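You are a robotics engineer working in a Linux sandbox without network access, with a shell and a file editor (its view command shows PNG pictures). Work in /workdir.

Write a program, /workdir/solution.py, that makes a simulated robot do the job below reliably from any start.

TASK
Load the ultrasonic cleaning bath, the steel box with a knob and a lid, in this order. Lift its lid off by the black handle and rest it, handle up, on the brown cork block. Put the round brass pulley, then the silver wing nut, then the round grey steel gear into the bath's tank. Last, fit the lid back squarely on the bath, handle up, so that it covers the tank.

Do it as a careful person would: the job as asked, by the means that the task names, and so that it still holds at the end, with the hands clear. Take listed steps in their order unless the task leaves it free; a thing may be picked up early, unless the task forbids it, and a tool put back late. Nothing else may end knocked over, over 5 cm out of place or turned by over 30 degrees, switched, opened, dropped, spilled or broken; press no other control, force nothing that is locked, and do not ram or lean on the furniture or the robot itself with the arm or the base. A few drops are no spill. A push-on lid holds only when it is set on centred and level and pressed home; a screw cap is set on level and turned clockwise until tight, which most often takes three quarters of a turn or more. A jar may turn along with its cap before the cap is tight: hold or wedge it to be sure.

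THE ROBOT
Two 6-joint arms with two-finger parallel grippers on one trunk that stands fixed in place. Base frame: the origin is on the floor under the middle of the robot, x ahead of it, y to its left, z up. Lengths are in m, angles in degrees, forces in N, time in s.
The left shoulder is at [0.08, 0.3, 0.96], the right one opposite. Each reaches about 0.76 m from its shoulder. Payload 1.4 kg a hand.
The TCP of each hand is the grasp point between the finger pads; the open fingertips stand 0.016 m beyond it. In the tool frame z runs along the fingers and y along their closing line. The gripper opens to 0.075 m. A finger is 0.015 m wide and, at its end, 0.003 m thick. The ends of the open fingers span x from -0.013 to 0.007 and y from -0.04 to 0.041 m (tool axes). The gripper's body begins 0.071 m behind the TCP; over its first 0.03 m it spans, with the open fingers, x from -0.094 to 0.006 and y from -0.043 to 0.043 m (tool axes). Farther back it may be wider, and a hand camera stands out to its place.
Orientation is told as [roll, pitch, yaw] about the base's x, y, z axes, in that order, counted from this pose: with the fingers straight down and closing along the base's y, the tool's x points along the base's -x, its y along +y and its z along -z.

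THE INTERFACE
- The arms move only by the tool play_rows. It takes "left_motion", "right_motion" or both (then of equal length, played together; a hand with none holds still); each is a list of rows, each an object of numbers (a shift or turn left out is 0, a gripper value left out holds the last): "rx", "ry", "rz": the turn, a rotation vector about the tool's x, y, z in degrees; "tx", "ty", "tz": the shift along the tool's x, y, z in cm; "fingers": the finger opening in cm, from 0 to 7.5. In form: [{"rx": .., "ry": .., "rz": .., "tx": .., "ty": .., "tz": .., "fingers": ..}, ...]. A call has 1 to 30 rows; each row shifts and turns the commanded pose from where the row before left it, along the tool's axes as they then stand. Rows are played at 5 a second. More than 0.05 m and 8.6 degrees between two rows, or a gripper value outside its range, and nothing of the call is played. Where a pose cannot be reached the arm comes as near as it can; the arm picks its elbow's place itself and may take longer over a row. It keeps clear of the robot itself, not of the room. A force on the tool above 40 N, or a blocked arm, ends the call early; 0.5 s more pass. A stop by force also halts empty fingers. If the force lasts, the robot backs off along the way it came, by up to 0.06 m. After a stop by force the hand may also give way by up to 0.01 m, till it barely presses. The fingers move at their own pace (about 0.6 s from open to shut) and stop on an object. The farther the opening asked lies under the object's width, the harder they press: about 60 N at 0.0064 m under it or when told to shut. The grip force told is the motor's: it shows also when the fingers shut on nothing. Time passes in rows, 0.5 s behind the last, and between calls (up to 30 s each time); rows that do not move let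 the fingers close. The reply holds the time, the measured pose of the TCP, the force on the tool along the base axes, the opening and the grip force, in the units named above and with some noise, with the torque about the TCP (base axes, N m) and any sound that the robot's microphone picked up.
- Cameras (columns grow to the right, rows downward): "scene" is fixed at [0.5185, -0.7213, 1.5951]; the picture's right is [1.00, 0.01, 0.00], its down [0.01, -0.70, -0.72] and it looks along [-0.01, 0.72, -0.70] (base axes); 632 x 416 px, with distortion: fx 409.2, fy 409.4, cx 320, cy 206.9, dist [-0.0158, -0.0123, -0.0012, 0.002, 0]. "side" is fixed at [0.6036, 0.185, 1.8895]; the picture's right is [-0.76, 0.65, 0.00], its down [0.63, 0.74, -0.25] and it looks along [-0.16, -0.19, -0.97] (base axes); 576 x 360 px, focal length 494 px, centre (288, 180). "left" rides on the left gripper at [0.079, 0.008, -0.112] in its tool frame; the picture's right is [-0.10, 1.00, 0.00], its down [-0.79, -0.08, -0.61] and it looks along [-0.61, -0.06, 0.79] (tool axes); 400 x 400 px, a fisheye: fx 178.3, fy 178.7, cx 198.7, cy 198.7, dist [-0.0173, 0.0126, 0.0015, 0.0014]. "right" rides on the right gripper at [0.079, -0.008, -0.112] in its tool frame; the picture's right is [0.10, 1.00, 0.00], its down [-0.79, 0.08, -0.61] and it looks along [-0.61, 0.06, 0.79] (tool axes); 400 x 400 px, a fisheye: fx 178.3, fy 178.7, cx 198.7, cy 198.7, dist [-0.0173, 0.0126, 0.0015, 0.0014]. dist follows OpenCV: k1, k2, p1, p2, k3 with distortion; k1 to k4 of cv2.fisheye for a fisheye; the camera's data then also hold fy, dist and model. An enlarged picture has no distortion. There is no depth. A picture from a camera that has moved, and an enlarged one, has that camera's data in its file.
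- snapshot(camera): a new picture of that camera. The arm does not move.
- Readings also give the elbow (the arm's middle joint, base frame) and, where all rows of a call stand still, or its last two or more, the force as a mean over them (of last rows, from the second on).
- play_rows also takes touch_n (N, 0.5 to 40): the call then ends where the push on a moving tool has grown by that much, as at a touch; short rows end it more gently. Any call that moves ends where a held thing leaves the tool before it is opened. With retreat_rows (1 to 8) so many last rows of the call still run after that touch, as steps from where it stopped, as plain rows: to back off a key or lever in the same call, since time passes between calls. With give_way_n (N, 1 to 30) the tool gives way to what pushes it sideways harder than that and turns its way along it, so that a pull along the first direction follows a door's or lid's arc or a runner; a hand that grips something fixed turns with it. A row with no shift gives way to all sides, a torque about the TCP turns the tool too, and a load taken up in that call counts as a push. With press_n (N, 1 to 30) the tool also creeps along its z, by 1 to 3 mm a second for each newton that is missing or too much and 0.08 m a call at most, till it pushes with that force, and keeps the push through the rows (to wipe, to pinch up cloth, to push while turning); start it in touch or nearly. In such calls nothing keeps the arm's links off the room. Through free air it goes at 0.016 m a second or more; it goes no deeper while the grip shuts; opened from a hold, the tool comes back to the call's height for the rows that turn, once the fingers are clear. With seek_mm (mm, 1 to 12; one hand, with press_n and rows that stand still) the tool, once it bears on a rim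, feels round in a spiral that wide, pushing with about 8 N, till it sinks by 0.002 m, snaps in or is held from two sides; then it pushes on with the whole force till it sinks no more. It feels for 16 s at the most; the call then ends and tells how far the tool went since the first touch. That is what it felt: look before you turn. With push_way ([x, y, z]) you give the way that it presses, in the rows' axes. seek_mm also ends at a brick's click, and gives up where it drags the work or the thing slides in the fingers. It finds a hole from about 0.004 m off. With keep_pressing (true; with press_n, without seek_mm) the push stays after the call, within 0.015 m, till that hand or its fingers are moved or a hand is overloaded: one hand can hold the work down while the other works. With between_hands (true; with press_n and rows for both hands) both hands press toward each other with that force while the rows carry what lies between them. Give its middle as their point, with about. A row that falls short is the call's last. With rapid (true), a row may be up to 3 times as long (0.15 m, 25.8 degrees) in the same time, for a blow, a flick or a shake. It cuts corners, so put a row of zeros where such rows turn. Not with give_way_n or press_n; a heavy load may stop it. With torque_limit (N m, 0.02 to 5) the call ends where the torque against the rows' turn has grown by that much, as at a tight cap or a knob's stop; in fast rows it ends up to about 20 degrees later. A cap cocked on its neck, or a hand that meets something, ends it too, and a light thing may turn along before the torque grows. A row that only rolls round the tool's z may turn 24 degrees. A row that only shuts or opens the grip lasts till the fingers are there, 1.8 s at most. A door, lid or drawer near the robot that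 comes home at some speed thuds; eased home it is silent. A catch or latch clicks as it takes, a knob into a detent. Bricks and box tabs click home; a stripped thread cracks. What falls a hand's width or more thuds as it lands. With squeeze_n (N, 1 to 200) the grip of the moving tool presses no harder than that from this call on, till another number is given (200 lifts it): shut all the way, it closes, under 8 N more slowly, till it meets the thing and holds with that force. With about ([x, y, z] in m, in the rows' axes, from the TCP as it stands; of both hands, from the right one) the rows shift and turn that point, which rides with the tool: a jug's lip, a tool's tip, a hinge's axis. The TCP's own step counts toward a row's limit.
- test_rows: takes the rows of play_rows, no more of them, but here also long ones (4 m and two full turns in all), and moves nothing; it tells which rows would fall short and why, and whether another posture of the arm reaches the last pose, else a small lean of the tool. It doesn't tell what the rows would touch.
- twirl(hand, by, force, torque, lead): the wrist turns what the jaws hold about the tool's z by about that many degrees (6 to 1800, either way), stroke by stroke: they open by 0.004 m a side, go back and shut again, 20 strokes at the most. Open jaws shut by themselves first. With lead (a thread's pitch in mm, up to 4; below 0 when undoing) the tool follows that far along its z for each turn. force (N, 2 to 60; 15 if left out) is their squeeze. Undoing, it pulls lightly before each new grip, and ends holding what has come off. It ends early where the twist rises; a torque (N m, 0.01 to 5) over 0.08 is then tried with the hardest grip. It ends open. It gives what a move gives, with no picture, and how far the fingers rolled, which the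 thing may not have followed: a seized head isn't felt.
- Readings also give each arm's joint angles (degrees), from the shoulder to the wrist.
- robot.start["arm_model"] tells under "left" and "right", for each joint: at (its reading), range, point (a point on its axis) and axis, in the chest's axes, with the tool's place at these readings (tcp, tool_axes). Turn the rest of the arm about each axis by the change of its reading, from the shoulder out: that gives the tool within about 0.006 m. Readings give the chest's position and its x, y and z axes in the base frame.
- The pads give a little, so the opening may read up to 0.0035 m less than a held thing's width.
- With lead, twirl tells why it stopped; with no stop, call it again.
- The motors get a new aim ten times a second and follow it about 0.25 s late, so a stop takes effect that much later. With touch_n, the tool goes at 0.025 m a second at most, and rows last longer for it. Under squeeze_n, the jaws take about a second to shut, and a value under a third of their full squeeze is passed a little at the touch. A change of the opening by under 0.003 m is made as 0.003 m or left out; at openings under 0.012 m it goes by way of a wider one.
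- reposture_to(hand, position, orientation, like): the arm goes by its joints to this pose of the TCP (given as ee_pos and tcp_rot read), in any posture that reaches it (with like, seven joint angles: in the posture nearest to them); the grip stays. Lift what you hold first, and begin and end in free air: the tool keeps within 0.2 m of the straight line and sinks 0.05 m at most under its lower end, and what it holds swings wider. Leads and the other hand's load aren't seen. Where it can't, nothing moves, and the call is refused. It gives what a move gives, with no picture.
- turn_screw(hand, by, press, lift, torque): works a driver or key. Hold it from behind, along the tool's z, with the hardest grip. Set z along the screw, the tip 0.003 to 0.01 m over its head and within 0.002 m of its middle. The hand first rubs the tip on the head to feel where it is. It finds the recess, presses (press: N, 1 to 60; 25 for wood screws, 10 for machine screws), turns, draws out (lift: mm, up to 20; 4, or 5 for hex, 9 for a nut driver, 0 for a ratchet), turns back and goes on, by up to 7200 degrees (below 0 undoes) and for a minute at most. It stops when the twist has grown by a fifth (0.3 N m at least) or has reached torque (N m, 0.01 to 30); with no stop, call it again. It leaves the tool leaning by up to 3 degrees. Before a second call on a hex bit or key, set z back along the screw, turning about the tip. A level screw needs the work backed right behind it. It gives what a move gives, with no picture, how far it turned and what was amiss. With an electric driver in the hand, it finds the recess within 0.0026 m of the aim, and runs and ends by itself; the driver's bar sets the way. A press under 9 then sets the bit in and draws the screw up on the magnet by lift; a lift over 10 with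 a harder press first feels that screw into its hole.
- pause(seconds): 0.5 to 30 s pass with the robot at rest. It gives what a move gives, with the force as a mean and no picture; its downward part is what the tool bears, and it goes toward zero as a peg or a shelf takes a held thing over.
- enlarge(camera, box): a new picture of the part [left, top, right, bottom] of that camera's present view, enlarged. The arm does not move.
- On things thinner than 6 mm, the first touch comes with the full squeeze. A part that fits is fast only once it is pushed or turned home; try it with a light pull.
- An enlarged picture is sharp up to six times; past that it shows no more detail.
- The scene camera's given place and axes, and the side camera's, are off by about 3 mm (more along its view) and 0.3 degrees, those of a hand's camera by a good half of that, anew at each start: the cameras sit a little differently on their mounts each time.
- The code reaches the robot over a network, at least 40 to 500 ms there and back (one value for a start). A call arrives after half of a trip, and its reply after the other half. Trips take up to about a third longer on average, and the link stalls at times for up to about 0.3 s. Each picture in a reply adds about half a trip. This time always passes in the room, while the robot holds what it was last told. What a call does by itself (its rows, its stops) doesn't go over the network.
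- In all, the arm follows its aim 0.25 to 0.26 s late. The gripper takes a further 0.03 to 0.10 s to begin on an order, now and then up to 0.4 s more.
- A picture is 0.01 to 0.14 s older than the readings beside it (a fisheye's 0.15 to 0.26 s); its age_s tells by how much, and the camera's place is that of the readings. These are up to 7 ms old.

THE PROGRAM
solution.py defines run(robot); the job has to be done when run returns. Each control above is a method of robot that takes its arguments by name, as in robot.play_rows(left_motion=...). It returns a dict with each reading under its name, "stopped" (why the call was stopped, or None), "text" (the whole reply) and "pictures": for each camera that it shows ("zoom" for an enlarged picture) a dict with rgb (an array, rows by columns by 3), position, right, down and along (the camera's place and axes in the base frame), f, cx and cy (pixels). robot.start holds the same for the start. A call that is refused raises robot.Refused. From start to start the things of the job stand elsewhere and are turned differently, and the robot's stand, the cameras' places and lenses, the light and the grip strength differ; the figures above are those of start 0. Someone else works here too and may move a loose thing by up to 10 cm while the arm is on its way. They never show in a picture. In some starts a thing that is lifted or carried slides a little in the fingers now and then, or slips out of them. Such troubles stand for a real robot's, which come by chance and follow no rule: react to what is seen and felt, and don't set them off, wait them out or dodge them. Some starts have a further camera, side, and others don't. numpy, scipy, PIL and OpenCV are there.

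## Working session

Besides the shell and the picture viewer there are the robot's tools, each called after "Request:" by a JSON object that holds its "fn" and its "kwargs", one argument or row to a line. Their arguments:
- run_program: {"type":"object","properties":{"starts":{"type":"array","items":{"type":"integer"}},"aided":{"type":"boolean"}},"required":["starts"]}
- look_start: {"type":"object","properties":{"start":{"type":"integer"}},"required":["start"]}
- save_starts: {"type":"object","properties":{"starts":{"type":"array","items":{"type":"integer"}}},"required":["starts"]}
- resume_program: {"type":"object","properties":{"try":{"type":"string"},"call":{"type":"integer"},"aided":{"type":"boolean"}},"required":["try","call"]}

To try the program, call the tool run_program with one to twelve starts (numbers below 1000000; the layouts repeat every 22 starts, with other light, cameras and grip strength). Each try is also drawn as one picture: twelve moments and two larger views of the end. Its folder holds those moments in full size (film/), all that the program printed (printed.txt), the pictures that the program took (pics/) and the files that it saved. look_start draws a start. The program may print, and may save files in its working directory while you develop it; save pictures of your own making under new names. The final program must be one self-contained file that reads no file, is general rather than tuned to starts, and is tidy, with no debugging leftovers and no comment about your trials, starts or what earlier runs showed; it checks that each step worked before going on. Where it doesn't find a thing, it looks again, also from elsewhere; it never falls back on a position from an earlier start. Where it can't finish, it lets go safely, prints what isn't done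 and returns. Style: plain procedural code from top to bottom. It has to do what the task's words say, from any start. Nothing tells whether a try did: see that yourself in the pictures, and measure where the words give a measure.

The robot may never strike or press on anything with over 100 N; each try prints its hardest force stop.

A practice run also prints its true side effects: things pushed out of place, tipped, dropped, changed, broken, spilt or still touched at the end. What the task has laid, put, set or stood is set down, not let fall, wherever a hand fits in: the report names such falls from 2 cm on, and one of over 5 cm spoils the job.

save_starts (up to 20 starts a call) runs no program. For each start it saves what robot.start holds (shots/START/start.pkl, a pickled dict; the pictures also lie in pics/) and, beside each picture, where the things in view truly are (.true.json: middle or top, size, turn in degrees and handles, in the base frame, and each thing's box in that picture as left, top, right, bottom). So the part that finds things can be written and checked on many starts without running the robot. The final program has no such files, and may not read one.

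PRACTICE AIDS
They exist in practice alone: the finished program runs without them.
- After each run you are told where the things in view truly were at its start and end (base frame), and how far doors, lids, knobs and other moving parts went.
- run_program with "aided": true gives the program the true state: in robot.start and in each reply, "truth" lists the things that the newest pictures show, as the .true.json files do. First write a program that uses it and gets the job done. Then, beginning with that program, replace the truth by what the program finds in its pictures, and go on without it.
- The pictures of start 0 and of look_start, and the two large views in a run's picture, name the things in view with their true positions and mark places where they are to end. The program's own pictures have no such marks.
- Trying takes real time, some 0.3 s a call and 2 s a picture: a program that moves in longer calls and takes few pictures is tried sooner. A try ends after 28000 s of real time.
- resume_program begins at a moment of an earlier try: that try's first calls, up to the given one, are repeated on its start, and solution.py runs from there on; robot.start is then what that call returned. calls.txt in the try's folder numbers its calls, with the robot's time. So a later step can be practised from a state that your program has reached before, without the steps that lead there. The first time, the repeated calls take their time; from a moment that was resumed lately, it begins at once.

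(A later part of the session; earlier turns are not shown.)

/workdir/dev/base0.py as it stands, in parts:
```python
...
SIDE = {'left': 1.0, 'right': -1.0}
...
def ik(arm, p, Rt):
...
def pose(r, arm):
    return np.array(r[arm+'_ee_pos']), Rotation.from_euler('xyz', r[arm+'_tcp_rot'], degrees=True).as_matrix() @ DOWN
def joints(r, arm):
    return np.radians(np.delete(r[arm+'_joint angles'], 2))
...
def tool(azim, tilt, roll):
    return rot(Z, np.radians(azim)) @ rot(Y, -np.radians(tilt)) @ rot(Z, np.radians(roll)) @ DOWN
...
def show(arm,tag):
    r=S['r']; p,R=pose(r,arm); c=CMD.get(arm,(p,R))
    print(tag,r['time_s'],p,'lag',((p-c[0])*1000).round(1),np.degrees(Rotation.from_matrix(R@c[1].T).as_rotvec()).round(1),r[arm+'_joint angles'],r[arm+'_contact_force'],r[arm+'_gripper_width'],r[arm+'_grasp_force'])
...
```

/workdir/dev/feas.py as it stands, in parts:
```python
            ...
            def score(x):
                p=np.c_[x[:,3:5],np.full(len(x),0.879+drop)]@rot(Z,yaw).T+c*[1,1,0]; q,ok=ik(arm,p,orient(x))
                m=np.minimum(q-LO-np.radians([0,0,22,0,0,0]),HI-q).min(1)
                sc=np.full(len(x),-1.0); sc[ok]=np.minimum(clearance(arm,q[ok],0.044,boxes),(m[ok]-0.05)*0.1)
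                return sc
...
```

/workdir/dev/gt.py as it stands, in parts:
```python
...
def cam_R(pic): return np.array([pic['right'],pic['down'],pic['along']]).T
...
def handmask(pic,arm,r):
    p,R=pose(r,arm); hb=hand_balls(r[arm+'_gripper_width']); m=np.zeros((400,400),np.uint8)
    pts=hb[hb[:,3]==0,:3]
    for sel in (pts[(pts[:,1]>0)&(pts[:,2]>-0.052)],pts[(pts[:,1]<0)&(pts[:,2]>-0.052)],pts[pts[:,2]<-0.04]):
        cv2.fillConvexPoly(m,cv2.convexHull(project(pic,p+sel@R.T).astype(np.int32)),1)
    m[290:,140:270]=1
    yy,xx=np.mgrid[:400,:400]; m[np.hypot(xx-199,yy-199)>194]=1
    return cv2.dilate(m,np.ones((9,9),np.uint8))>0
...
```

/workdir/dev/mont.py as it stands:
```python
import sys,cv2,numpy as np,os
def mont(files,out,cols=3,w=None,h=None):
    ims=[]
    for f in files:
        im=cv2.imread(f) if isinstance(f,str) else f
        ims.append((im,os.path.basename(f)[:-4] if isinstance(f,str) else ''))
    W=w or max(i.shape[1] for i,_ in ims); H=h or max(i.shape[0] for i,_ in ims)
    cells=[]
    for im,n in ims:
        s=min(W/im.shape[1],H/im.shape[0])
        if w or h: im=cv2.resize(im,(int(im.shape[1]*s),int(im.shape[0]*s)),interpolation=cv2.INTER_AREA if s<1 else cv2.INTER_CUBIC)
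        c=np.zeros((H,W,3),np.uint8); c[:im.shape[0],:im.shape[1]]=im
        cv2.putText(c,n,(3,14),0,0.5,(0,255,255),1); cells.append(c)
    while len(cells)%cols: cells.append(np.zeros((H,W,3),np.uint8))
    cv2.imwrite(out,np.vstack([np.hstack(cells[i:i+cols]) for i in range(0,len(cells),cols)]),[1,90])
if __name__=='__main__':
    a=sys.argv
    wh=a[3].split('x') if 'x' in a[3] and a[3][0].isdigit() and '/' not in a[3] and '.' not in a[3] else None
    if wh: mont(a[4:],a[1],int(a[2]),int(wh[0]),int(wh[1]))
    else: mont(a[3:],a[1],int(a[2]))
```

View /workdir/dev/m_scene0.jpg

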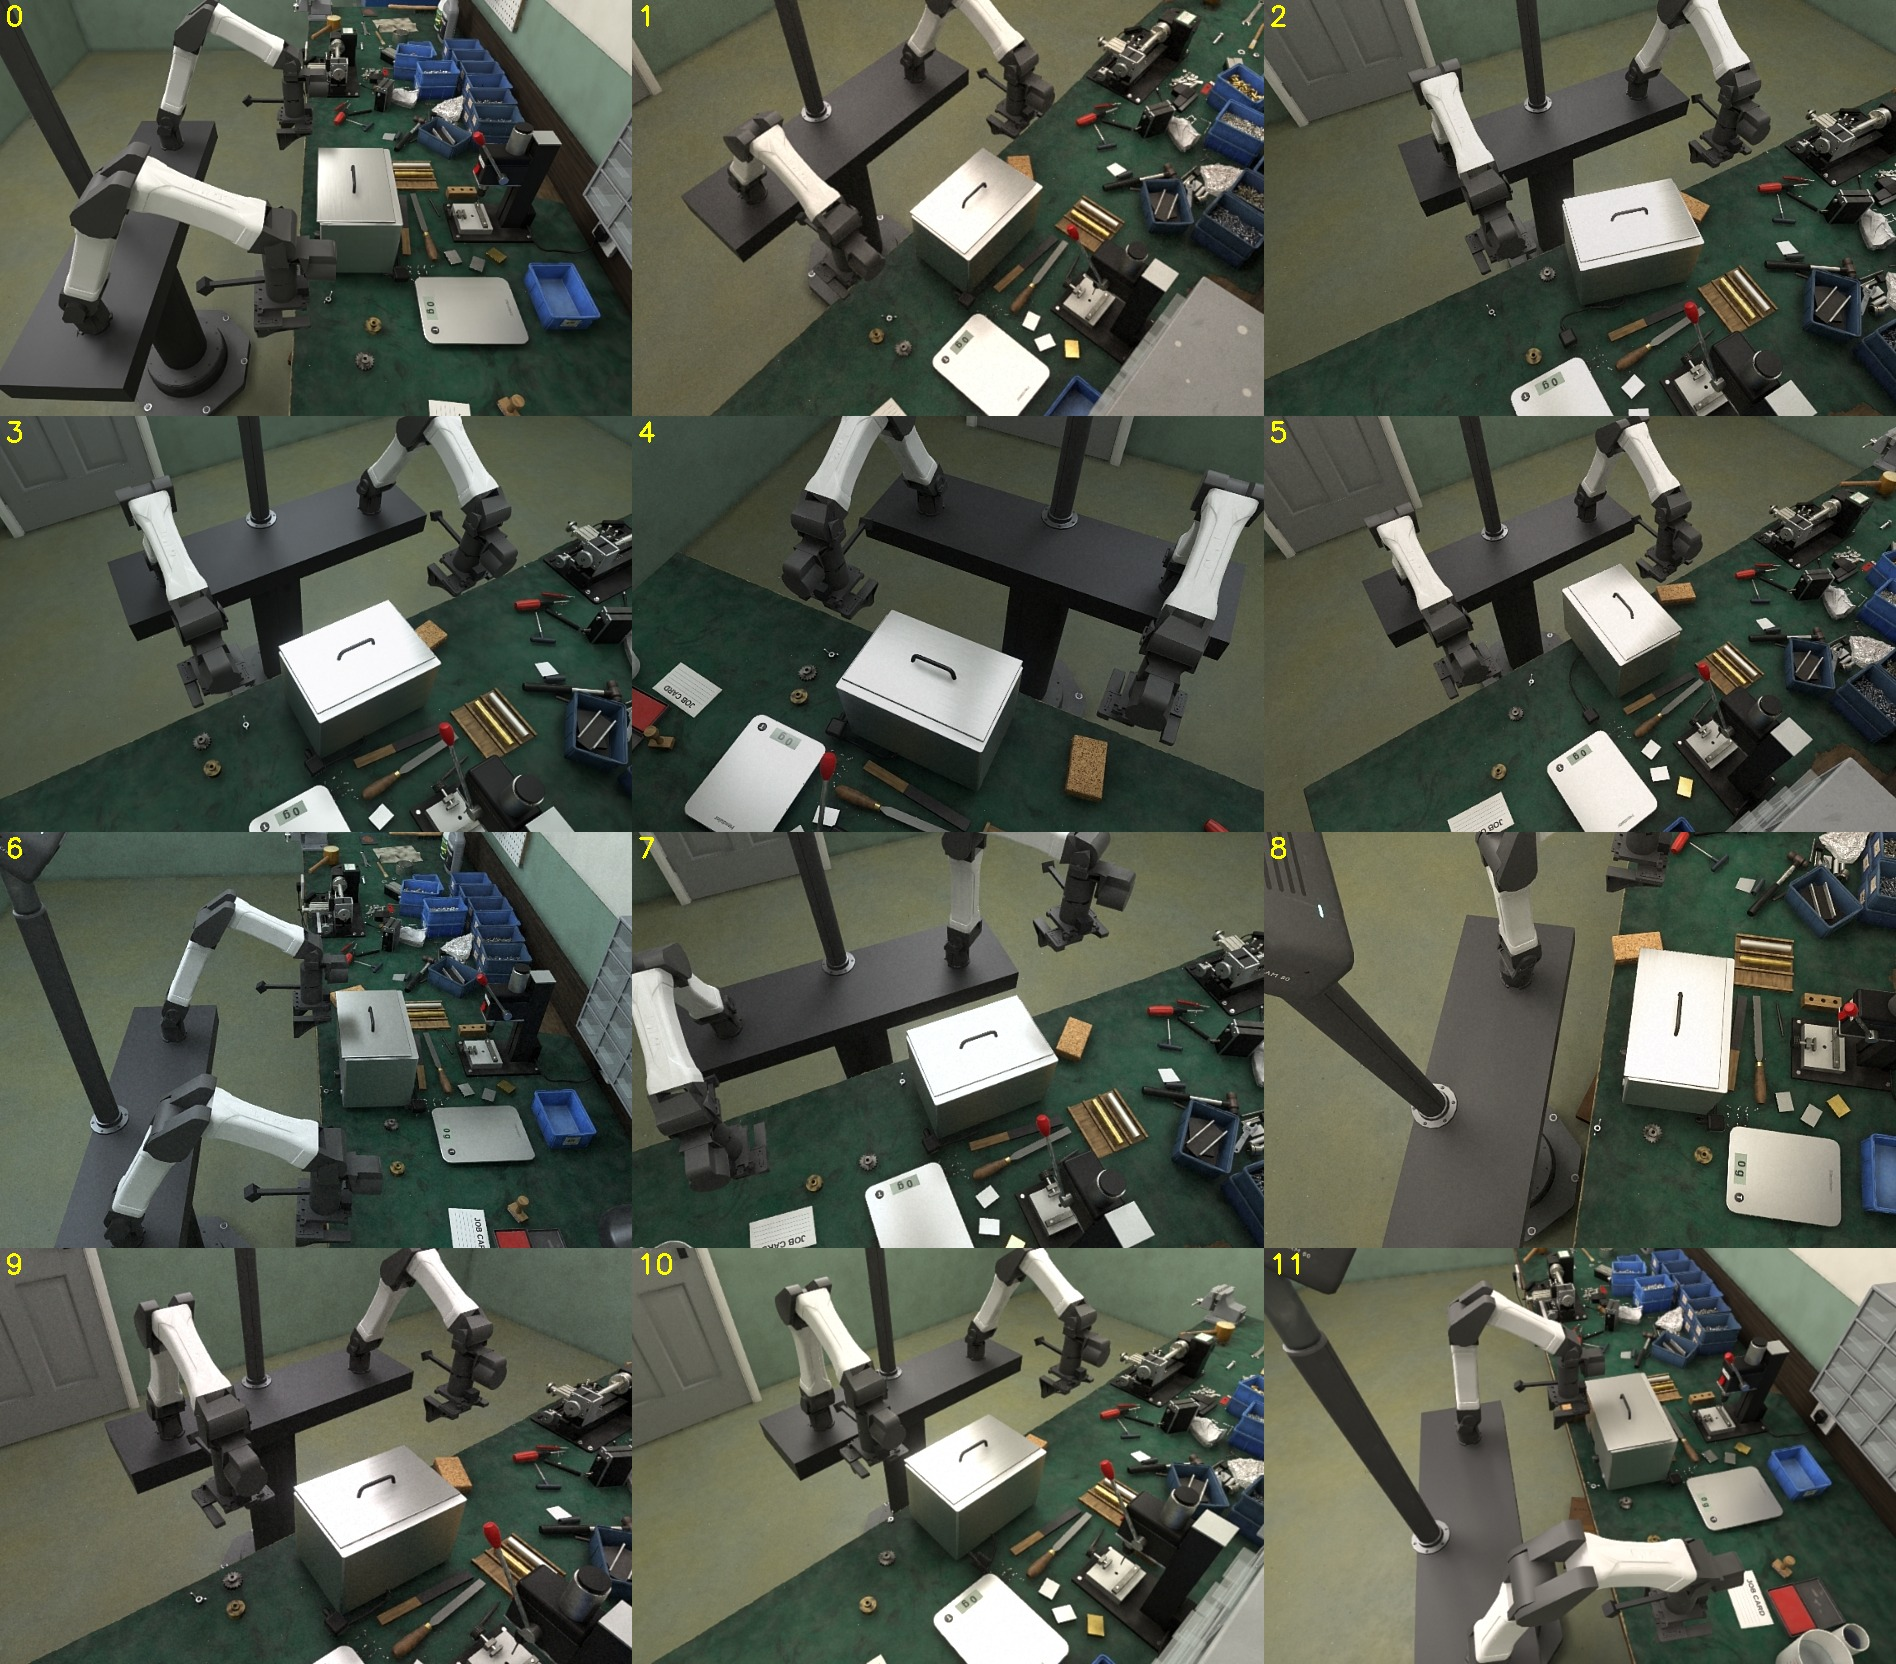

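View /workdir/dev/m_side0.jpg

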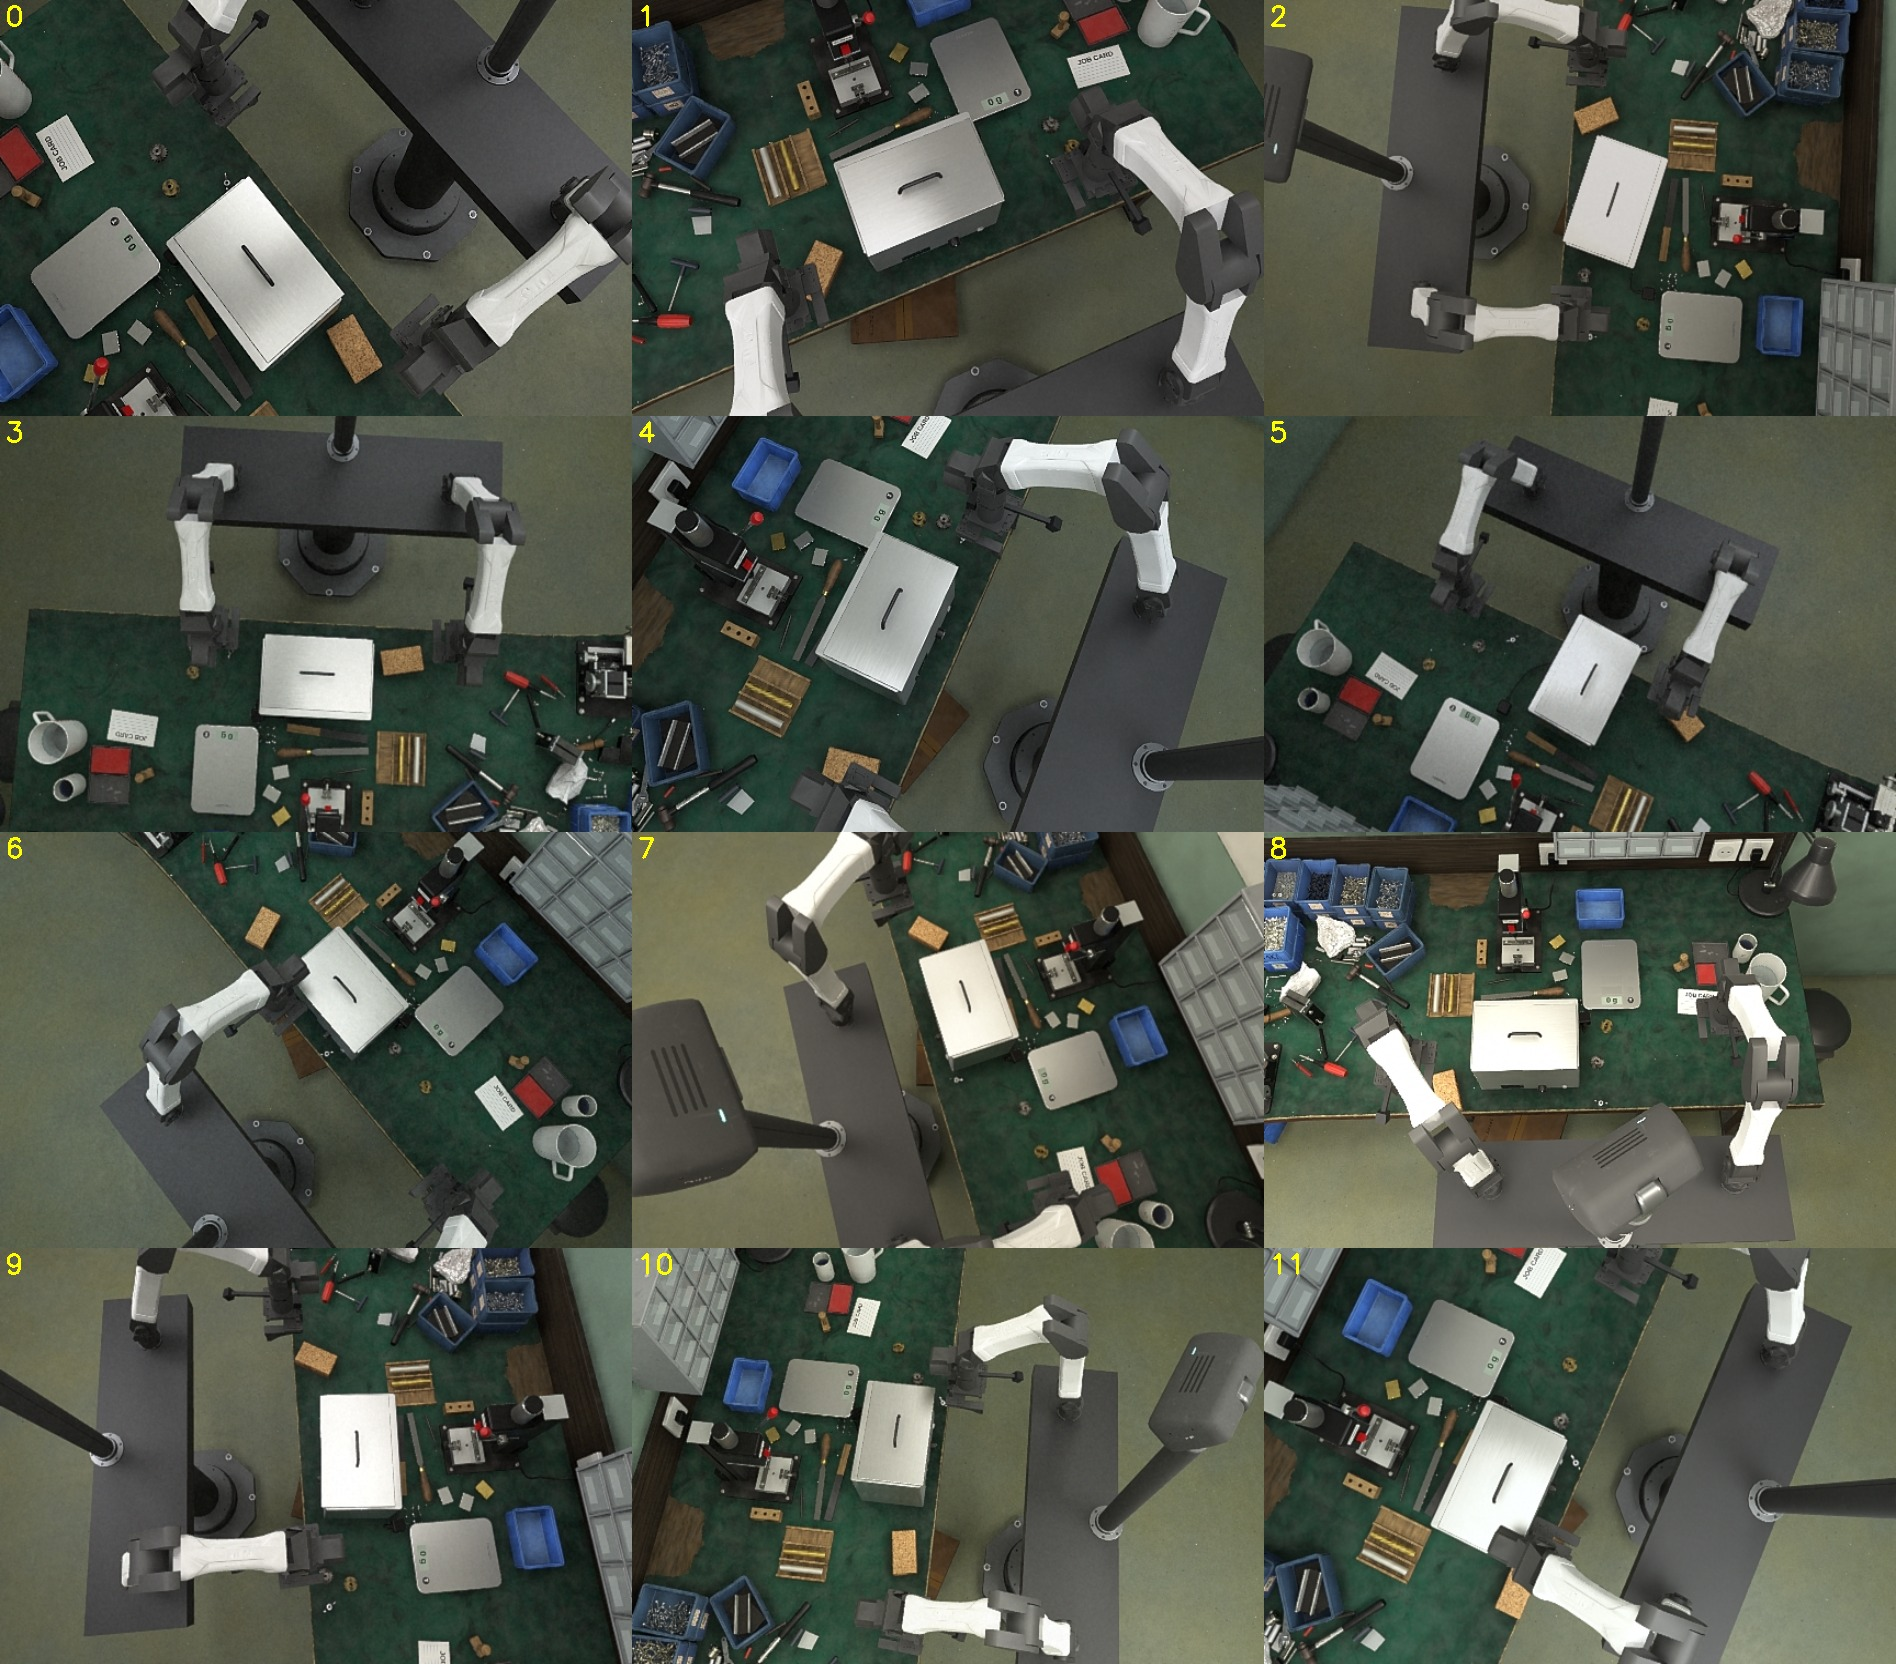

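```bash
cd /workdir; R=runs/006_start3/pics; python3 dev/mont.py dev/o.jpg 4 480x400 $R/008_left.png $R/013_left.png $R/018_left.png $R/022_left.png $R/032_left.png $R/035_left.png $R/041_right.png $R/047_right.png $R/033_zoom.png $R/034_zoom.png $R/039_zoom.png $R/044_zoom.png; cat dev/err3.py | head -60; cat dev/feas.py
```

```text
import sys; sys.path.insert(0,'/workdir/dev')
exec(open('/workdir/dev/err2.py').read().split('for names in (')[0])
home=np.radians([[0,27,93,60,90,0]])
for names in (['off','baseT'],['off','grav','baseT'],['off','sign','baseT'],['off','baseR','baseT'],['off','baseR','baseT','toolR'],['off','gain','baseT'],['off','baseR','baseT','toolR','toolT'],['off','baseR','baseT','toolR','toolT','grav'],['off','baseR','baseT','toolR','toolT','sign']):
    print(names); out=[]
    for (run,arm),D in data.items():
        q=np.array([d[0] for d in D]); pt=np.array([d[1] for d in D]); Rt=np.array([d[2] for d in D]); tq=torque(arm,q)
        def res(v):
            p,R=model(arm,q,names,v,tq)
            return np.r_[((p-pt)/0.001).ravel(),(Rotation.from_matrix(R@np.swapaxes(Rt,1,2)).as_rotvec()/0.002).ravel(),v/0.05]
        s=least_squares(res,np.zeros(sum(blocks[k] for k in names)),loss='soft_l1'); r=res(s.x); n=len(q)*3
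        out.append('%.1fmm %.2fd'%(np.sqrt(np.mean(r[:n]**2)),np.degrees(np.sqrt(np.mean(r[n:2*n]**2))*0.002)))
        if names in (['off','grav','baseT'],['off','baseR','baseT'],['off','baseR','baseT','toolR','toolT','grav']):
            p,R=model(arm,home,names,s.x,torque(arm,home)); p0,R0,_=fk(arm,home)
            print('      ',run[4:],arm[0],np.degrees(s.x).round(1),'home',((p-p0)[0]*1000).round())
    print('   ',out)
import sys; sys.path.insert(0,'/workdir/dev')
from base0 import *; from common import *
np.set_printoptions(linewidth=200,suppress=True)
rng=np.random.default_rng(0)
def cem(score,lo,hi,n=1500,it=8,first=6000):
    x=rng.uniform(lo,hi,(first,len(lo)))
    for i in range(it):
        s=score(x); top=x[np.argsort(-s)[:30]]
        best,sb=top[0],s.max()
        x=np.clip(top[rng.integers(0,30,n)]+rng.multivariate_normal(np.zeros(len(lo)),np.cov(top.T)*0.5,n),lo,hi); x[:30]=top
    return best,sb
def tank(c,yaw):
    R=rot(Z,yaw); c=np.array([c[0],c[1],0.87])
    return [(c+R@[s*0.121,0,0],yaw,np.array([.014,.088,.09])) for s in(-1,1)]+[(c+R@[0,s*0.074,0],yaw,np.array([.135,.014,.09])) for s in(-1,1)]
def orient(x): return rot(Z,x[...,0])@rot(X,x[...,1])@rot(Y,-x[...,2])@DOWN
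for s in map(int,sys.argv[1:]):
    b=truth(s)['ultrasonic bath']; c=np.array(b['centre']); yaw=np.radians(b['yaw']); boxes=tank(c,yaw)
    for arm in('right','left'):
        out=[]
        for drop in (0,0.015,0.03):
            def score(x):
                p=np.c_[x[:,3:5],np.full(len(x),0.879+drop)]@rot(Z,yaw).T+c*[1,1,0]; q,ok=ik(arm,p,orient(x))
                m=np.minimum(q-LO-np.radians([0,0,22,0,0,0]),HI-q).min(1)
                sc=np.full(len(x),-1.0); sc[ok]=np.minimum(clearance(arm,q[ok],0.044,boxes),(m[ok]-0.05)*0.1)
                return sc
            x,sc=cem(score,np.array([-3.1,-1,-0.7,-.09,-.045]),np.array([3.1,1,1,.09,.045]),n=400,it=10)
            out.append('%5.1f %s %s'%(sc*1000,np.degrees(x[:3]).round().astype(int),(x[3:]*1000).round().astype(int)))
        print(s,arm[0],c[:2],' | '.join(out),flush=True)
```

View /workdir/dev/o.jpg

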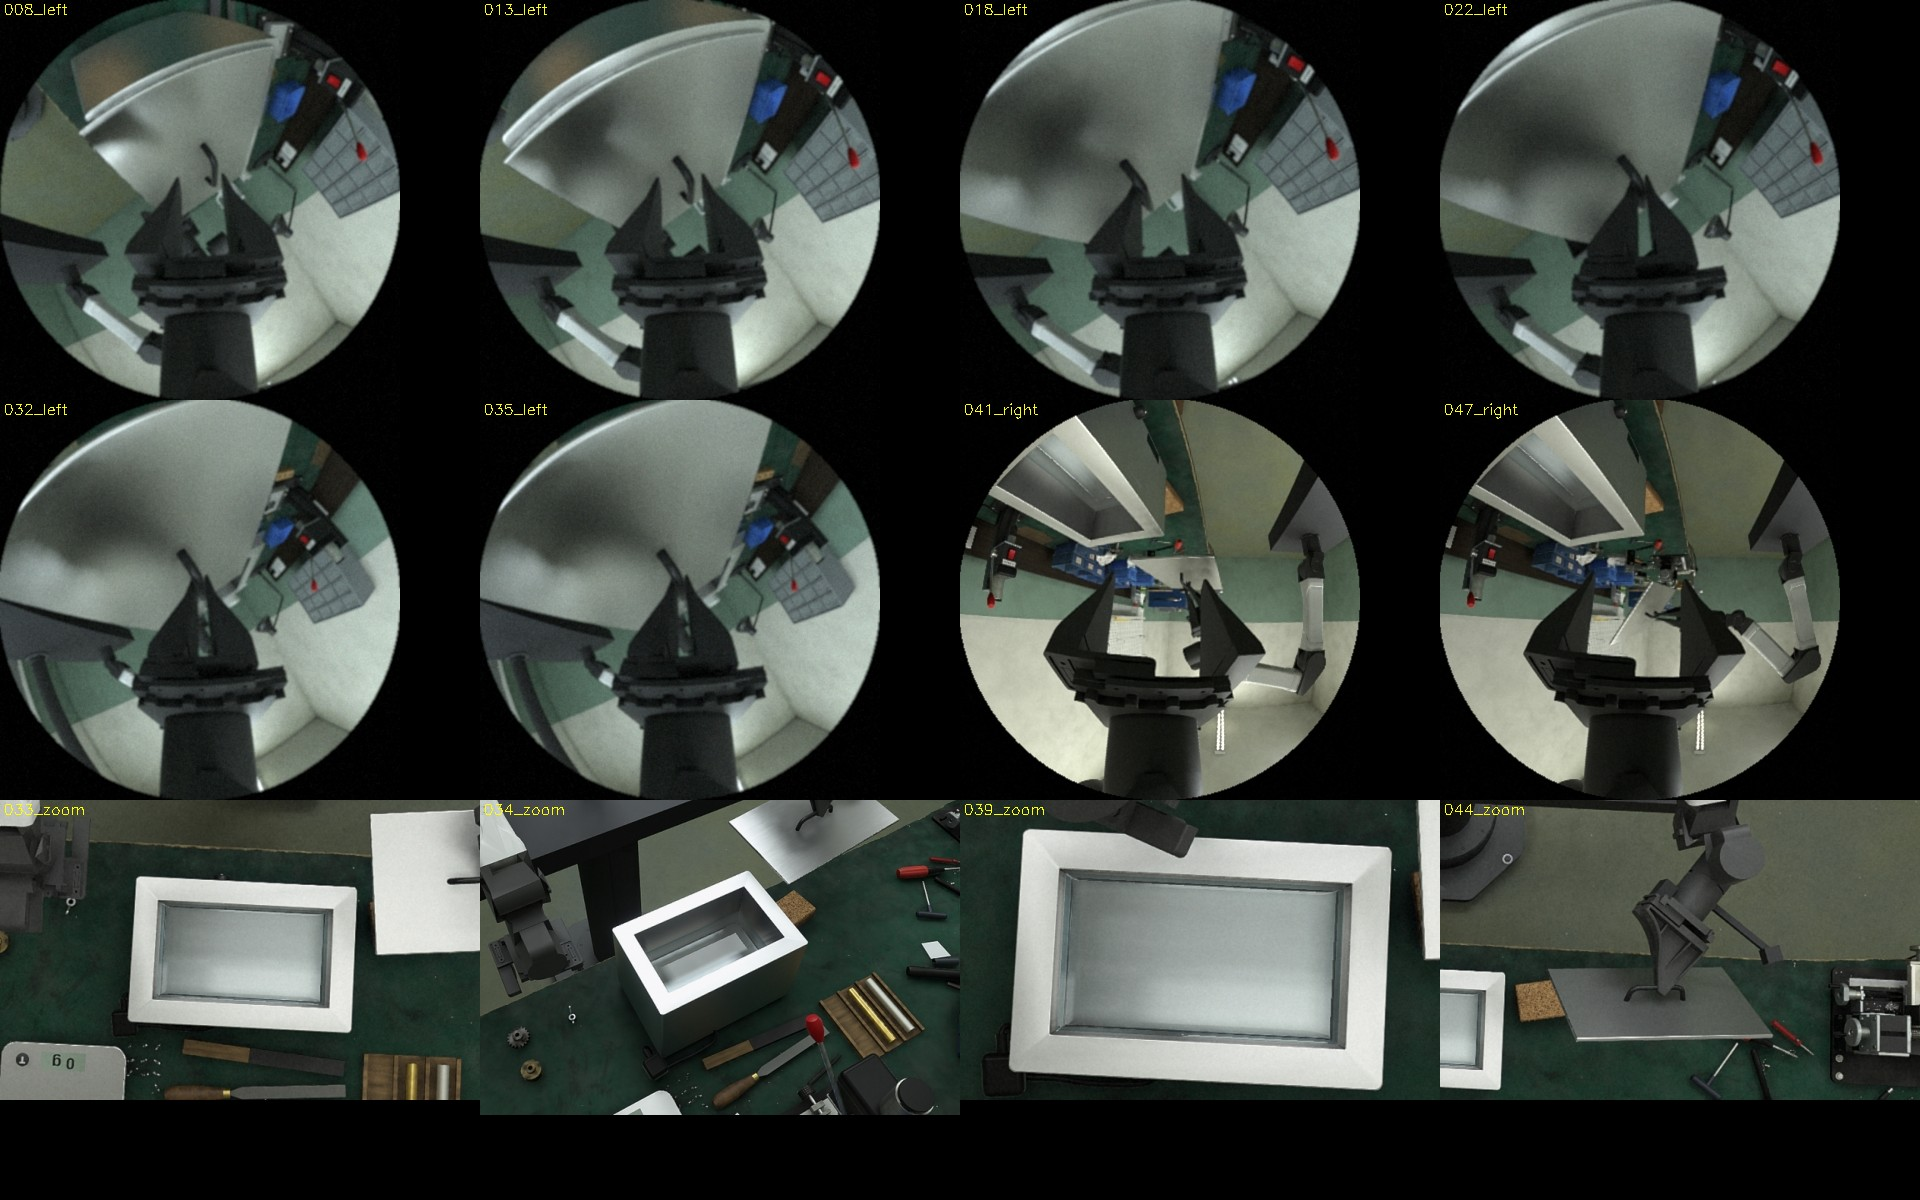

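```bash
cd /workdir; cat dev/err2.py | head -50; python3 - <<'E'
import sys; sys.path.insert(0,'dev')
from base0 import *
np.set_printoptions(linewidth=200,suppress=True,precision=2)
for run in ('007_start1','007_start3','007_start4'):
    T,log=pickle.load(open(f'runs/{run}/log.pkl','rb'))
    for arm in ('left','right'):
        L=[e for e in log[2:] if e[0]==arm]
        qc=np.degrees([ik(arm,*e[3])[0] for e in L]); qr=np.degrees([joints(e[2],arm) for e in L])
        d=np.diff(np.vstack([[-30,-20,110,60,90,0],qc]),axis=0); e=qr-qc
        out=[]
        for j in range(6):
            m=np.abs(d[:,j])>3; A=np.c_[np.ones(m.sum()),-np.sign(d[m,j])]; c=np.linalg.lstsq(A,e[m,j],rcond=None)[0]
            out.append('%5.2f %5.2f (%.2f)'%(*c,np.std(A@c-e[m,j])))
        print(run,arm[0],' | '.join(out))
print(L[0][1]['position'],L[0][1]['right'],L[0][2]['right_ee_pos'],L[0][2]['right_tcp_rot'],L[0][2]['right_joint angles'])
print(L[0][2]['text'])
E
```

```text
import sys; sys.path.insert(0,'/workdir/dev')
from base0 import *
from scipy.optimize import least_squares
np.set_printoptions(linewidth=200,suppress=True)
data={}
for run in sys.argv[1:]:
    for arm,x,s,pic,r,cmd in pickle.load(open(f'/workdir/dev/gt_{run}.pkl','rb')):
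        if s<36: continue
        p,R=pose(r,arm); Rm=Rotation.from_rotvec(x[:3]).as_matrix()
        pt=pic['position']+x[3:]+Rm@(p-pic['position']); Rt=Rm@R
        data.setdefault((run,arm),[]).append((ik(arm,p,R)[0],pt,Rt))
def torque(arm,q):
    def U(q):
        p,R,(sh,el,wr,kn,Rw)=fk(arm,q)
        return 9.81*(1.2*(sh+el)[...,2]/2+1.0*(el+wr)[...,2]/2+0.45*(wr+kn)[...,2]/2+0.4*kn[...,2]+0.7*(p+R@[-0.044,0,-0.085])[...,2])
    return np.stack([-(U(q+1e-4*e)-U(q))/1e-4 for e in np.eye(6)],-1)
blocks={'off':6,'grav':5,'baseR':3,'baseT':3,'toolR':3,'toolT':3,'tcpR':3,'gain':6,'sign':5}
def model(arm,q,names,v,tq):
    P={k:np.zeros(n) for k,n in blocks.items()}; i=0
    for k in names: P[k]=v[i:i+blocks[k]]; i+=blocks[k]
    qq=q+P['off']+np.r_[0,P['grav']]*tq/[1,5,5,1.5,1,1]+P['gain']*(q-np.radians([0,27,93,60,90,0]))+np.r_[0,P['sign']]*np.tanh(tq/0.05)
    p,R,_=fk(arm,qq); o=np.array([0.06,0.3*SIDE[arm],0.92]); B=Rotation.from_rotvec(P['baseR']).as_matrix()
    p=o+(p-o)@B.T+P['baseT']*0.2; R=B@R
    p=p+R@P['toolT']*0.2; R=Rotation.from_rotvec(P['tcpR']).as_matrix()@R@Rotation.from_rotvec(P['toolR']).as_matrix()
    return p,R
for names in (['off'],['off','grav'],['baseR','baseT'],['tcpR','baseT'],['tcpR','baseT','grav'],['off','baseR'],['off','grav','baseR'],['off','grav','baseR','baseT'],['off','grav','tcpR'],['off','grav','gain'],['off','grav','toolR','toolT'],['off','grav','tcpR','baseT'],['grav','baseR','baseT']):
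    print(names); out=[]
    for (run,arm),D in data.items():
        q=np.array([d[0] for d in D]); pt=np.array([d[1] for d in D]); Rt=np.array([d[2] for d in D]); tq=torque(arm,q)
        def res(v):
            p,R=model(arm,q,names,v,tq)
            return np.r_[((p-pt)/0.004).ravel(),(Rotation.from_matrix(R@np.swapaxes(Rt,1,2)).as_rotvec()/0.012).ravel(),v/0.1]
        s=least_squares(res,np.zeros(sum(blocks[k] for k in names)),loss='soft_l1'); r=res(s.x); n=len(q)*3
        out.append('%.1fmm %.2fd'%(np.sqrt(np.mean(r[:n]**2))*4,np.degrees(np.sqrt(np.mean(r[n:2*n]**2))*0.012)))
        if names in (['off','grav','baseR','baseT'],['tcpR','baseT','grav']): print('      ',run,arm,np.degrees(s.x).round(1))
    print('   ',out)
007_start1 l  0.07  0.17 (0.19) |  0.02  0.60 (0.29) |  0.14  0.55 (0.36) | -0.01  0.29 (0.35) |  0.03  0.23 (0.17) |  0.00  0.36 (0.19)
007_start1 r  0.02  0.14 (0.17) | -0.06  0.76 (0.33) |  0.11  0.68 (0.45) | -0.01  0.48 (0.27) |  0.03  0.40 (0.24) |  0.00  0.33 (0.19)
007_start3 l  0.04  0.18 (0.09) | -0.20  0.64 (0.26) |  0.39  0.47 (0.36) | -0.18  0.45 (0.28) |  0.13  0.36 (0.16) |  0.03  0.28 (0.17)
007_start3 r  0.02  0.14 (0.13) |  0.09  0.49 (0.33) | -0.33  0.35 (0.56) |  0.33  0.49 (0.32) | -0.06  0.36 (0.15) |  0.03  0.28 (0.11)
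007_start4 l -0.02  0.17 (0.12) | -0.09  0.57 (0.27) |  0.16  0.57 (0.39) | -0.09  0.58 (0.25) | -0.10  0.42 (0.20) | -0.09  0.30 (0.17)
007_start4 r  0.16  0.13 (0.13) | -0.14  0.63 (0.18) |  0.45  0.56 (0.26) | -0.26  0.37 (0.32) |  0.22  0.31 (0.11) |  0.15  0.29 (0.17)
[ 0.24 -0.28  1.06] [-0.51  0.85  0.16] [0.3571, -0.2145, 1.0721] [25.3, -55.3, 6.7] [0.9, -27.2, 0.0, 121.1, 32.5, 60.0, -3.8]
time_s: 97.6
left_ee_pos: [0.2836, 0.4275, 1.039]
left_tcp_rot: [-0.2, -29.7, 29.7]
left_contact_force: [0.2, -0.4, 0.6]
left_mean force: [1.06, 0.12, 0.67]
left_moment: [-0.01, 0.06, -0.05]
left_gripper_width: 0.0749
left_grasp_force: 0.1
left_joint angles: [-29.8, -19.6, 0.0, 109.4, 60.4, 89.8, -0.1]
left_elbow: [0.0009, 0.266, 1.2091]
right_ee_pos: [0.3571, -0.2145, 1.0721]
right_tcp_rot: [25.3, -55.3, 6.7]
right_contact_force: [2.7, -1.1, 2.5]
right_mean force: [2.18, -0.83, 2.12]
right_moment: [0.0, 0.08, -0.03]
right_gripper_width: 0.0749
right_grasp_force: 0.0
right_joint angles: [0.9, -27.2, 0.0, 121.1, 32.5, 60.0, -3.8]
right_elbow: [-0.041, -0.3021, 1.1951]
chest position: [0.0001, -0.0001, 0.9599]
chest axes: [[1.0, 0.0, 0.0], [0.0, 1.0, 0.0], [0.0, 0.0, 1.0]]
```

```bash
mkdir -p /workdir/src; cd /workdir; cat > src/a_kin.py <<'E'
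"""Load the ultrasonic bath: lid onto the cork block, three parts into the tank, lid back on."""
import itertools

import cv2
import numpy as np
from scipy.spatial.transform import Rotation

X, Y, Z = np.eye(3)
RNG = np.random.default_rng(0)

# The arms: link lengths, joint ranges, and how far friction holds each joint behind its aim.
DOWN = np.diag([-1.0, 1.0, -1.0])
UPPER, FORE, WRIST, FORE_BEND = 0.264, 0.2523, 0.074, np.radians(13.75)
KNUCKLE = np.array([-0.044, 0.0, -0.1663])
LOWEST = np.radians([-100, -70, 24, -82, 8, -112])
HIGHEST = np.radians([100, 110, 168, 82, 172, 112])
FRICTION = np.radians([0.16, 0.6, 0.55, 0.45, 0.35, 0.3])
PARKED = np.radians([-30, -20, 110, 60, 90, 0])

# What an arm's readings miss: joint offsets, droop under the hand's weight, and the camera's mount.
ERROR_MEAN = np.r_[np.radians([0, 0, 0, 2.5, 0, 0]), np.radians([0, 1.5, 1.2, 3, 6, 0]), np.zeros(6)]
ERROR_SPREAD = np.r_[np.radians([0.3, 1, 1, 3, 1.5, 2]), np.radians([0.01, 1, 1, 2, 3, 0.01]), [0.004] * 3, [0.002] * 3]


# ---------------------------------------------------------------- geometry

def turn(axis, angle):
    return Rotation.from_rotvec(np.multiply.outer(angle, axis)).as_matrix()


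def flip(R):
    return np.swapaxes(R, -1, -2)


def place(points, p, R):
    """Points of a body, for one or many poses (p, R) of it."""
    return p[..., None, :] + points @ flip(R)


def forward(arm, q):
    """Tool position and axes at joint angles q, and the points along the arm."""
    side = arm['side']
    pan = turn(Z, -side * q[..., 0])
    shoulder = arm['base'] + pan @ (0.02 * X)
    elbow = shoulder + pan @ turn(Y, q[..., 1]) @ (UPPER * Z)
    wrist = elbow + pan @ turn(Y, q[..., 1] + q[..., 2] - FORE_BEND) @ (FORE * Z)
    hang = pan @ turn(Y, q[..., 1:4].sum(-1) - np.pi)
    knuckle = wrist - hang @ (WRIST * Z)
    R = hang @ turn(X, side * (q[..., 4] - np.pi / 2)) @ turn(Z, side * q[..., 5]) @ DOWN
    return knuckle - R @ KNUCKLE, R, np.stack([shoulder, elbow, wrist, knuckle + hang @ (0.06 * X)], -2)


def inverse(arm, p, R):
    """Joint angles for a tool pose. Out of reach, the elbow's angle falls under its range."""
    side = arm['side']
    knuckle = p + R @ KNUCKLE - arm['base']
    pan = np.arctan2(knuckle[..., 1], knuckle[..., 0])
    M = turn(Z, -pan) @ R @ DOWN
    pitch, roll = np.arctan2(M[..., 0, 2], M[..., 2, 2]), np.arctan2(M[..., 1, 0], M[..., 1, 1])
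    yaw = -np.arcsin(np.clip(M[..., 1, 2], -1, 1))
    out = np.hypot(knuckle[..., 0], knuckle[..., 1]) - 0.02 + WRIST * np.sin(pitch)
    up = knuckle[..., 2] + WRIST * np.cos(pitch)
    cos = (out ** 2 + up ** 2 - UPPER ** 2 - FORE ** 2) / (2 * UPPER * FORE)
    bend = np.arccos(np.clip(cos, -1, 1)) - np.maximum(cos - 1, 0)
    lift = np.arctan2(out, up) - np.arctan2(FORE * np.sin(bend), UPPER + FORE * np.cos(bend))
    elbow = bend + FORE_BEND
    return np.stack([-side * pan, lift, elbow, pitch + np.pi - lift - elbow, side * yaw + np.pi / 2, side * roll], -1)


def joint_error(arm, q, error):
    """True joint angles less their readings."""
    p, R, _ = forward(arm, q[..., None, :] + 0.001 * np.eye(7, 6))
    height = (p + R @ [-0.044, 0, -0.085])[..., 2]
    return error[:6] + error[6:12] * (height[..., 6:] - height[..., :6]) / 0.001


def chain(corners, gap):
    """Points along a line through the corners, at most gap apart."""
    corners = np.array(corners, float)
    runs = [np.linspace(a, b, int(np.linalg.norm(b - a) / gap) + 1, endpoint=False) for a, b in zip(corners, corners[1:])]
    return np.vstack(runs + [corners[-1]])


def rectangle(half_x, half_y, z, gap):
    return chain([(half_x * i, half_y * j, z) for i, j in ((1, 1), (-1, 1), (-1, -1), (1, -1), (1, 1))], gap)


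def optimise(score, low, high, first=4000, batch=500, rounds=10):
    """The best point found in a box, and its score. score(points, progress) rates many points at once."""
    low, high = np.array(low, float), np.array(high, float)
    points = RNG.uniform(low, high, (first, len(low)))
    step = (high - low) * min(0.15, 0.7 * first ** (-1 / len(low)))
    for k in range(rounds):
        scores = np.concatenate([score(part, k / (rounds - 1)) for part in np.array_split(points, len(points) // 1000 + 1)])
        best = points[np.argsort(-scores)[:30]]
        a, b, c = best[RNG.integers(0, 30, (3, batch))]
        points = np.clip(a + (b - c) * RNG.uniform(0, 0.7, (batch, 1)) ** 2 + RNG.normal(size=a.shape) * step, low, high)
        points[:30] = best
        step = step * 0.05 ** (1 / rounds)
    return best[0], scores.max()
E
cat > src/b_cam.py <<'E'


# ---------------------------------------------------------------- cameras

def project(picture, points):
    """Pixel columns and rows at which points of the room show."""
    x, y, z = np.moveaxis((points - picture['position']) @ picture['axes'], -1, 0)
    if picture.get('model') == 'fisheye':
        radius = np.hypot(x, y) + 1e-9
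        angle = np.minimum(np.arctan2(radius, z), 1.5)
        gain = angle * np.polyval([*picture['dist'][::-1], 1], angle ** 2) / radius
        x, y = x * gain, y * gain
    else:
        x, y = np.clip([x, y] / np.maximum(z, 1e-3), -3, 3)
        if 'dist' in picture:
            k1, k2, p1, p2, k3 = picture['dist']
            r2 = x * x + y * y
            gain = np.polyval([k3, k2, k1, 1], np.minimum(r2, 1.2))
            x, y = x * gain + 2 * p1 * x * y + p2 * (r2 + 2 * x * x), y * gain + p1 * (r2 + 2 * y * y) + 2 * p2 * x * y
    return np.stack([picture['f'] * x + picture['cx'], picture.get('fy', picture['f']) * y + picture['cy']], -1)


def sample(image, pixels):
    """The image's values at these pixels; NaN outside it."""
    flat = pixels.reshape(-1, pixels.shape[-2], 2).astype(np.float32)
    values = cv2.remap(image, flat, None, cv2.INTER_LINEAR, borderValue=(np.nan,) * 3)
    return values.reshape(pixels.shape[:-1] + image.shape[2:])


def cover(picture, points):
    """Mask of the pixels within the hull of these points."""
    mask = np.zeros(picture['rgb'].shape[:2], np.uint8)
    hull = cv2.convexHull(np.clip(project(picture, points), -3000, 3000).astype(np.int32))
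    return cv2.fillConvexPoly(mask, hull, 1) > 0


def camera_pose(arm, q, mount, error):
    """Where a hand camera truly is at the joint readings q."""
    p, R, _ = forward(arm, q + joint_error(arm, q, error))
    return p + R @ (mount[0] + error[15:]), R @ Rotation.from_rotvec(error[12:15]).as_matrix() @ mount[1]


def features(picture):
    """Viewing rays (in the camera's axes) and descriptors of a fisheye picture's key points."""
    grey = (255 * (picture['rgb'].mean(2) / 255) ** 0.7).astype(np.uint8)
    sift = cv2.SIFT_create(contrastThreshold=0.015, enable_precise_upscale=True)
    keys, descriptors = sift.detectAndCompute(grey, cv2.erode(np.uint8(~picture['hidden']), np.ones((9, 9))))
    flat = (np.array([key.pt for key in keys]) - [picture['cx'], picture['cy']]) / [picture['f'], picture['fy']]
    radius = angle = np.linalg.norm(flat, axis=1) + 1e-9
    for _ in range(8):
        angle = radius / np.polyval([*picture['dist'][::-1], 1], angle ** 2)
    rays = np.c_[flat * (np.sin(angle) / radius)[:, None], np.cos(angle)]
    return rays, np.sqrt(descriptors / descriptors.sum(1, keepdims=True))


def fit_arm_error(arm, pictures):
    """The errors of an arm's readings that make its pictures agree, and how many matches bear them out."""
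    found = [features(picture) for picture in pictures]
    matches = []
    for i, j in itertools.combinations(range(len(pictures)), 2):
        gaps = np.sqrt(np.maximum(2 - 2 * found[i][1] @ found[j][1].T, 1e-9))
        nearest, (first, second) = gaps.argmin(1), np.sort(gaps, 1)[:, :2].T
        good = (gaps.argmin(0)[nearest] == np.arange(len(nearest))) & (first < 0.8 * second)
        matches += [(i, j, *found[i][0][k], *found[j][0][nearest[k]]) for k in np.flatnonzero(good)]
    matches = np.array(matches)
    i, j = matches[:, :2].astype(int).T
    q = np.array([picture['joints'] for picture in pictures])

    def misses(error):
        position, axes = camera_pose(arm, q, arm['mount'], error)
        a, b = np.einsum('nij,nj->ni', axes[i], matches[:, 2:5]), np.einsum('nij,nj->ni', axes[j], matches[:, 5:])
        line = position[j] - position[i]
        return (np.cross(a, b) * line).sum(1) / np.linalg.norm([np.cross(line, a), np.cross(line, b)], axis=(0, 2))

    error = ERROR_MEAN.copy()
    for scale in np.r_[np.geomspace(0.08, 0.004, 20), [0.004] * 8]:
        miss = misses(error)
        slope = np.array([misses(error + 1e-5 * step) - miss for step in np.eye(len(error))]) / 1e-5
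        weight = 1 / (1 + (miss / scale) ** 2) ** 2 / (2 * scale) ** 2
        error -= np.linalg.solve((slope * weight) @ slope.T + np.diag(ERROR_SPREAD ** -2),
                                 (slope * weight) @ miss + (error - ERROR_MEAN) / ERROR_SPREAD ** 2)
    return error, (np.abs(miss) < 0.005).sum()
E
cat > dev/t_cal.py <<'E'
import sys,pickle,time; sys.path.insert(0,'/workdir/dev')
import base0, gt
for f in ('a_kin','b_cam'): exec(open(f'/workdir/src/{f}.py').read())
np.set_printoptions(linewidth=200,suppress=True,precision=1)
for run in ('007_start1','007_start3','007_start4'):
  V=pickle.load(open(f'/workdir/dev/gt_{run}b.pkl','rb')); T,_=pickle.load(open(f'/workdir/runs/{run}/log.pkl','rb'))
  h=np.array(T['bath lid']['handles'][0])
  for name in ('left','right'):
    side=base0.SIDE[name]; arm=dict(side=side,base=np.array([0.06,0.3*side,0.96])); P=[];G=[];M=[]
    for a,x,s,pic,r,cmd in V:
        if a!=name: continue
        p,R=base0.pose(r,a); pic=dict(pic,joints=inverse(arm,p,R),hidden=gt.handmask(pic,a,r)); A=gt.cam_R(pic)
        M.append((R.T@(pic['position']-p),R.T@A)); P.append(pic); G.append((pic['position']+x[3:],Rotation.from_rotvec(x[:3]).as_matrix()@A))
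    arm['mount']=(np.mean([m[0] for m in M],0),Rotation.from_matrix([m[1] for m in M]).mean().as_matrix())
    q=np.array([p['joints'] for p in P]); Gp=np.array([g[0] for g in G]); GR=np.array([g[1] for g in G])
    qt=np.array([inverse(arm,np.array(p),base0.tool(az*side,t,0)) for p,az,t in (([0.55,0.0,0.88],-30,25),([0.55,0.3*side,0.79],0,20),([0.68,0.3*side,0.79],0,40),([0.4,0.2*side,0.79],-15,0))])
    ref=None
    for sel in (range(14),range(8),range(6,14),range(6),range(8,14)):
        t=time.time(); e,n=fit_arm_error(arm,[P[i] for i in sel]); t=time.time()-t
        cp,cR=camera_pose(arm,q,arm['mount'],e)
        seen=cp+np.einsum('nij,nj->ni',cR,np.einsum('nji,nj->ni',GR,h-Gp)); sh=h-seen[list(sel)].mean(0)
        tcp=forward(arm,qt+joint_error(arm,qt,e))[0]+sh
        if ref is None: ref=tcp; print(run,name,np.degrees(e[:15]),e[15:]*1000,'shift',sh*1000)
        print('   ',n,'%.1fs'%t,'handle scatter',np.sqrt(((seen+sh-h)**2).mean(0))*1000,'rot %.2f'%np.degrees(Rotation.from_matrix(cR@flip(GR)).magnitude().mean()),'tcp',((tcp-ref)*1000).round().astype(int).tolist())
E
python3 dev/t_cal.py
```

```text
Traceback (most recent call last):
  File "/workdir/dev/t_cal.py", line 19, in <module>
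    t=time.time(); e,n=fit_arm_error(arm,[P[i] for i in sel]); t=time.time()-t
                       ~~~~~~~~~~~~~^^^^^^^^^^^^^^^^^^^^^^^^^
  File "<string>", line 77, in fit_arm_error
  File "<string>", line 70, in misses
  File "<string>", line 39, in camera_pose
  File "<string>", line 72, in joint_error
  File "<string>", line 43, in forward
  File "<string>", line 28, in turn
  File "scipy/spatial/transform/_rotation.pyx", line 1280, in scipy.spatial.transform._rotation.Rotation.from_rotvec
ValueError: Expected `rot_vec` to have shape (3,) or (N, 3), got (14, 7, 3)
```

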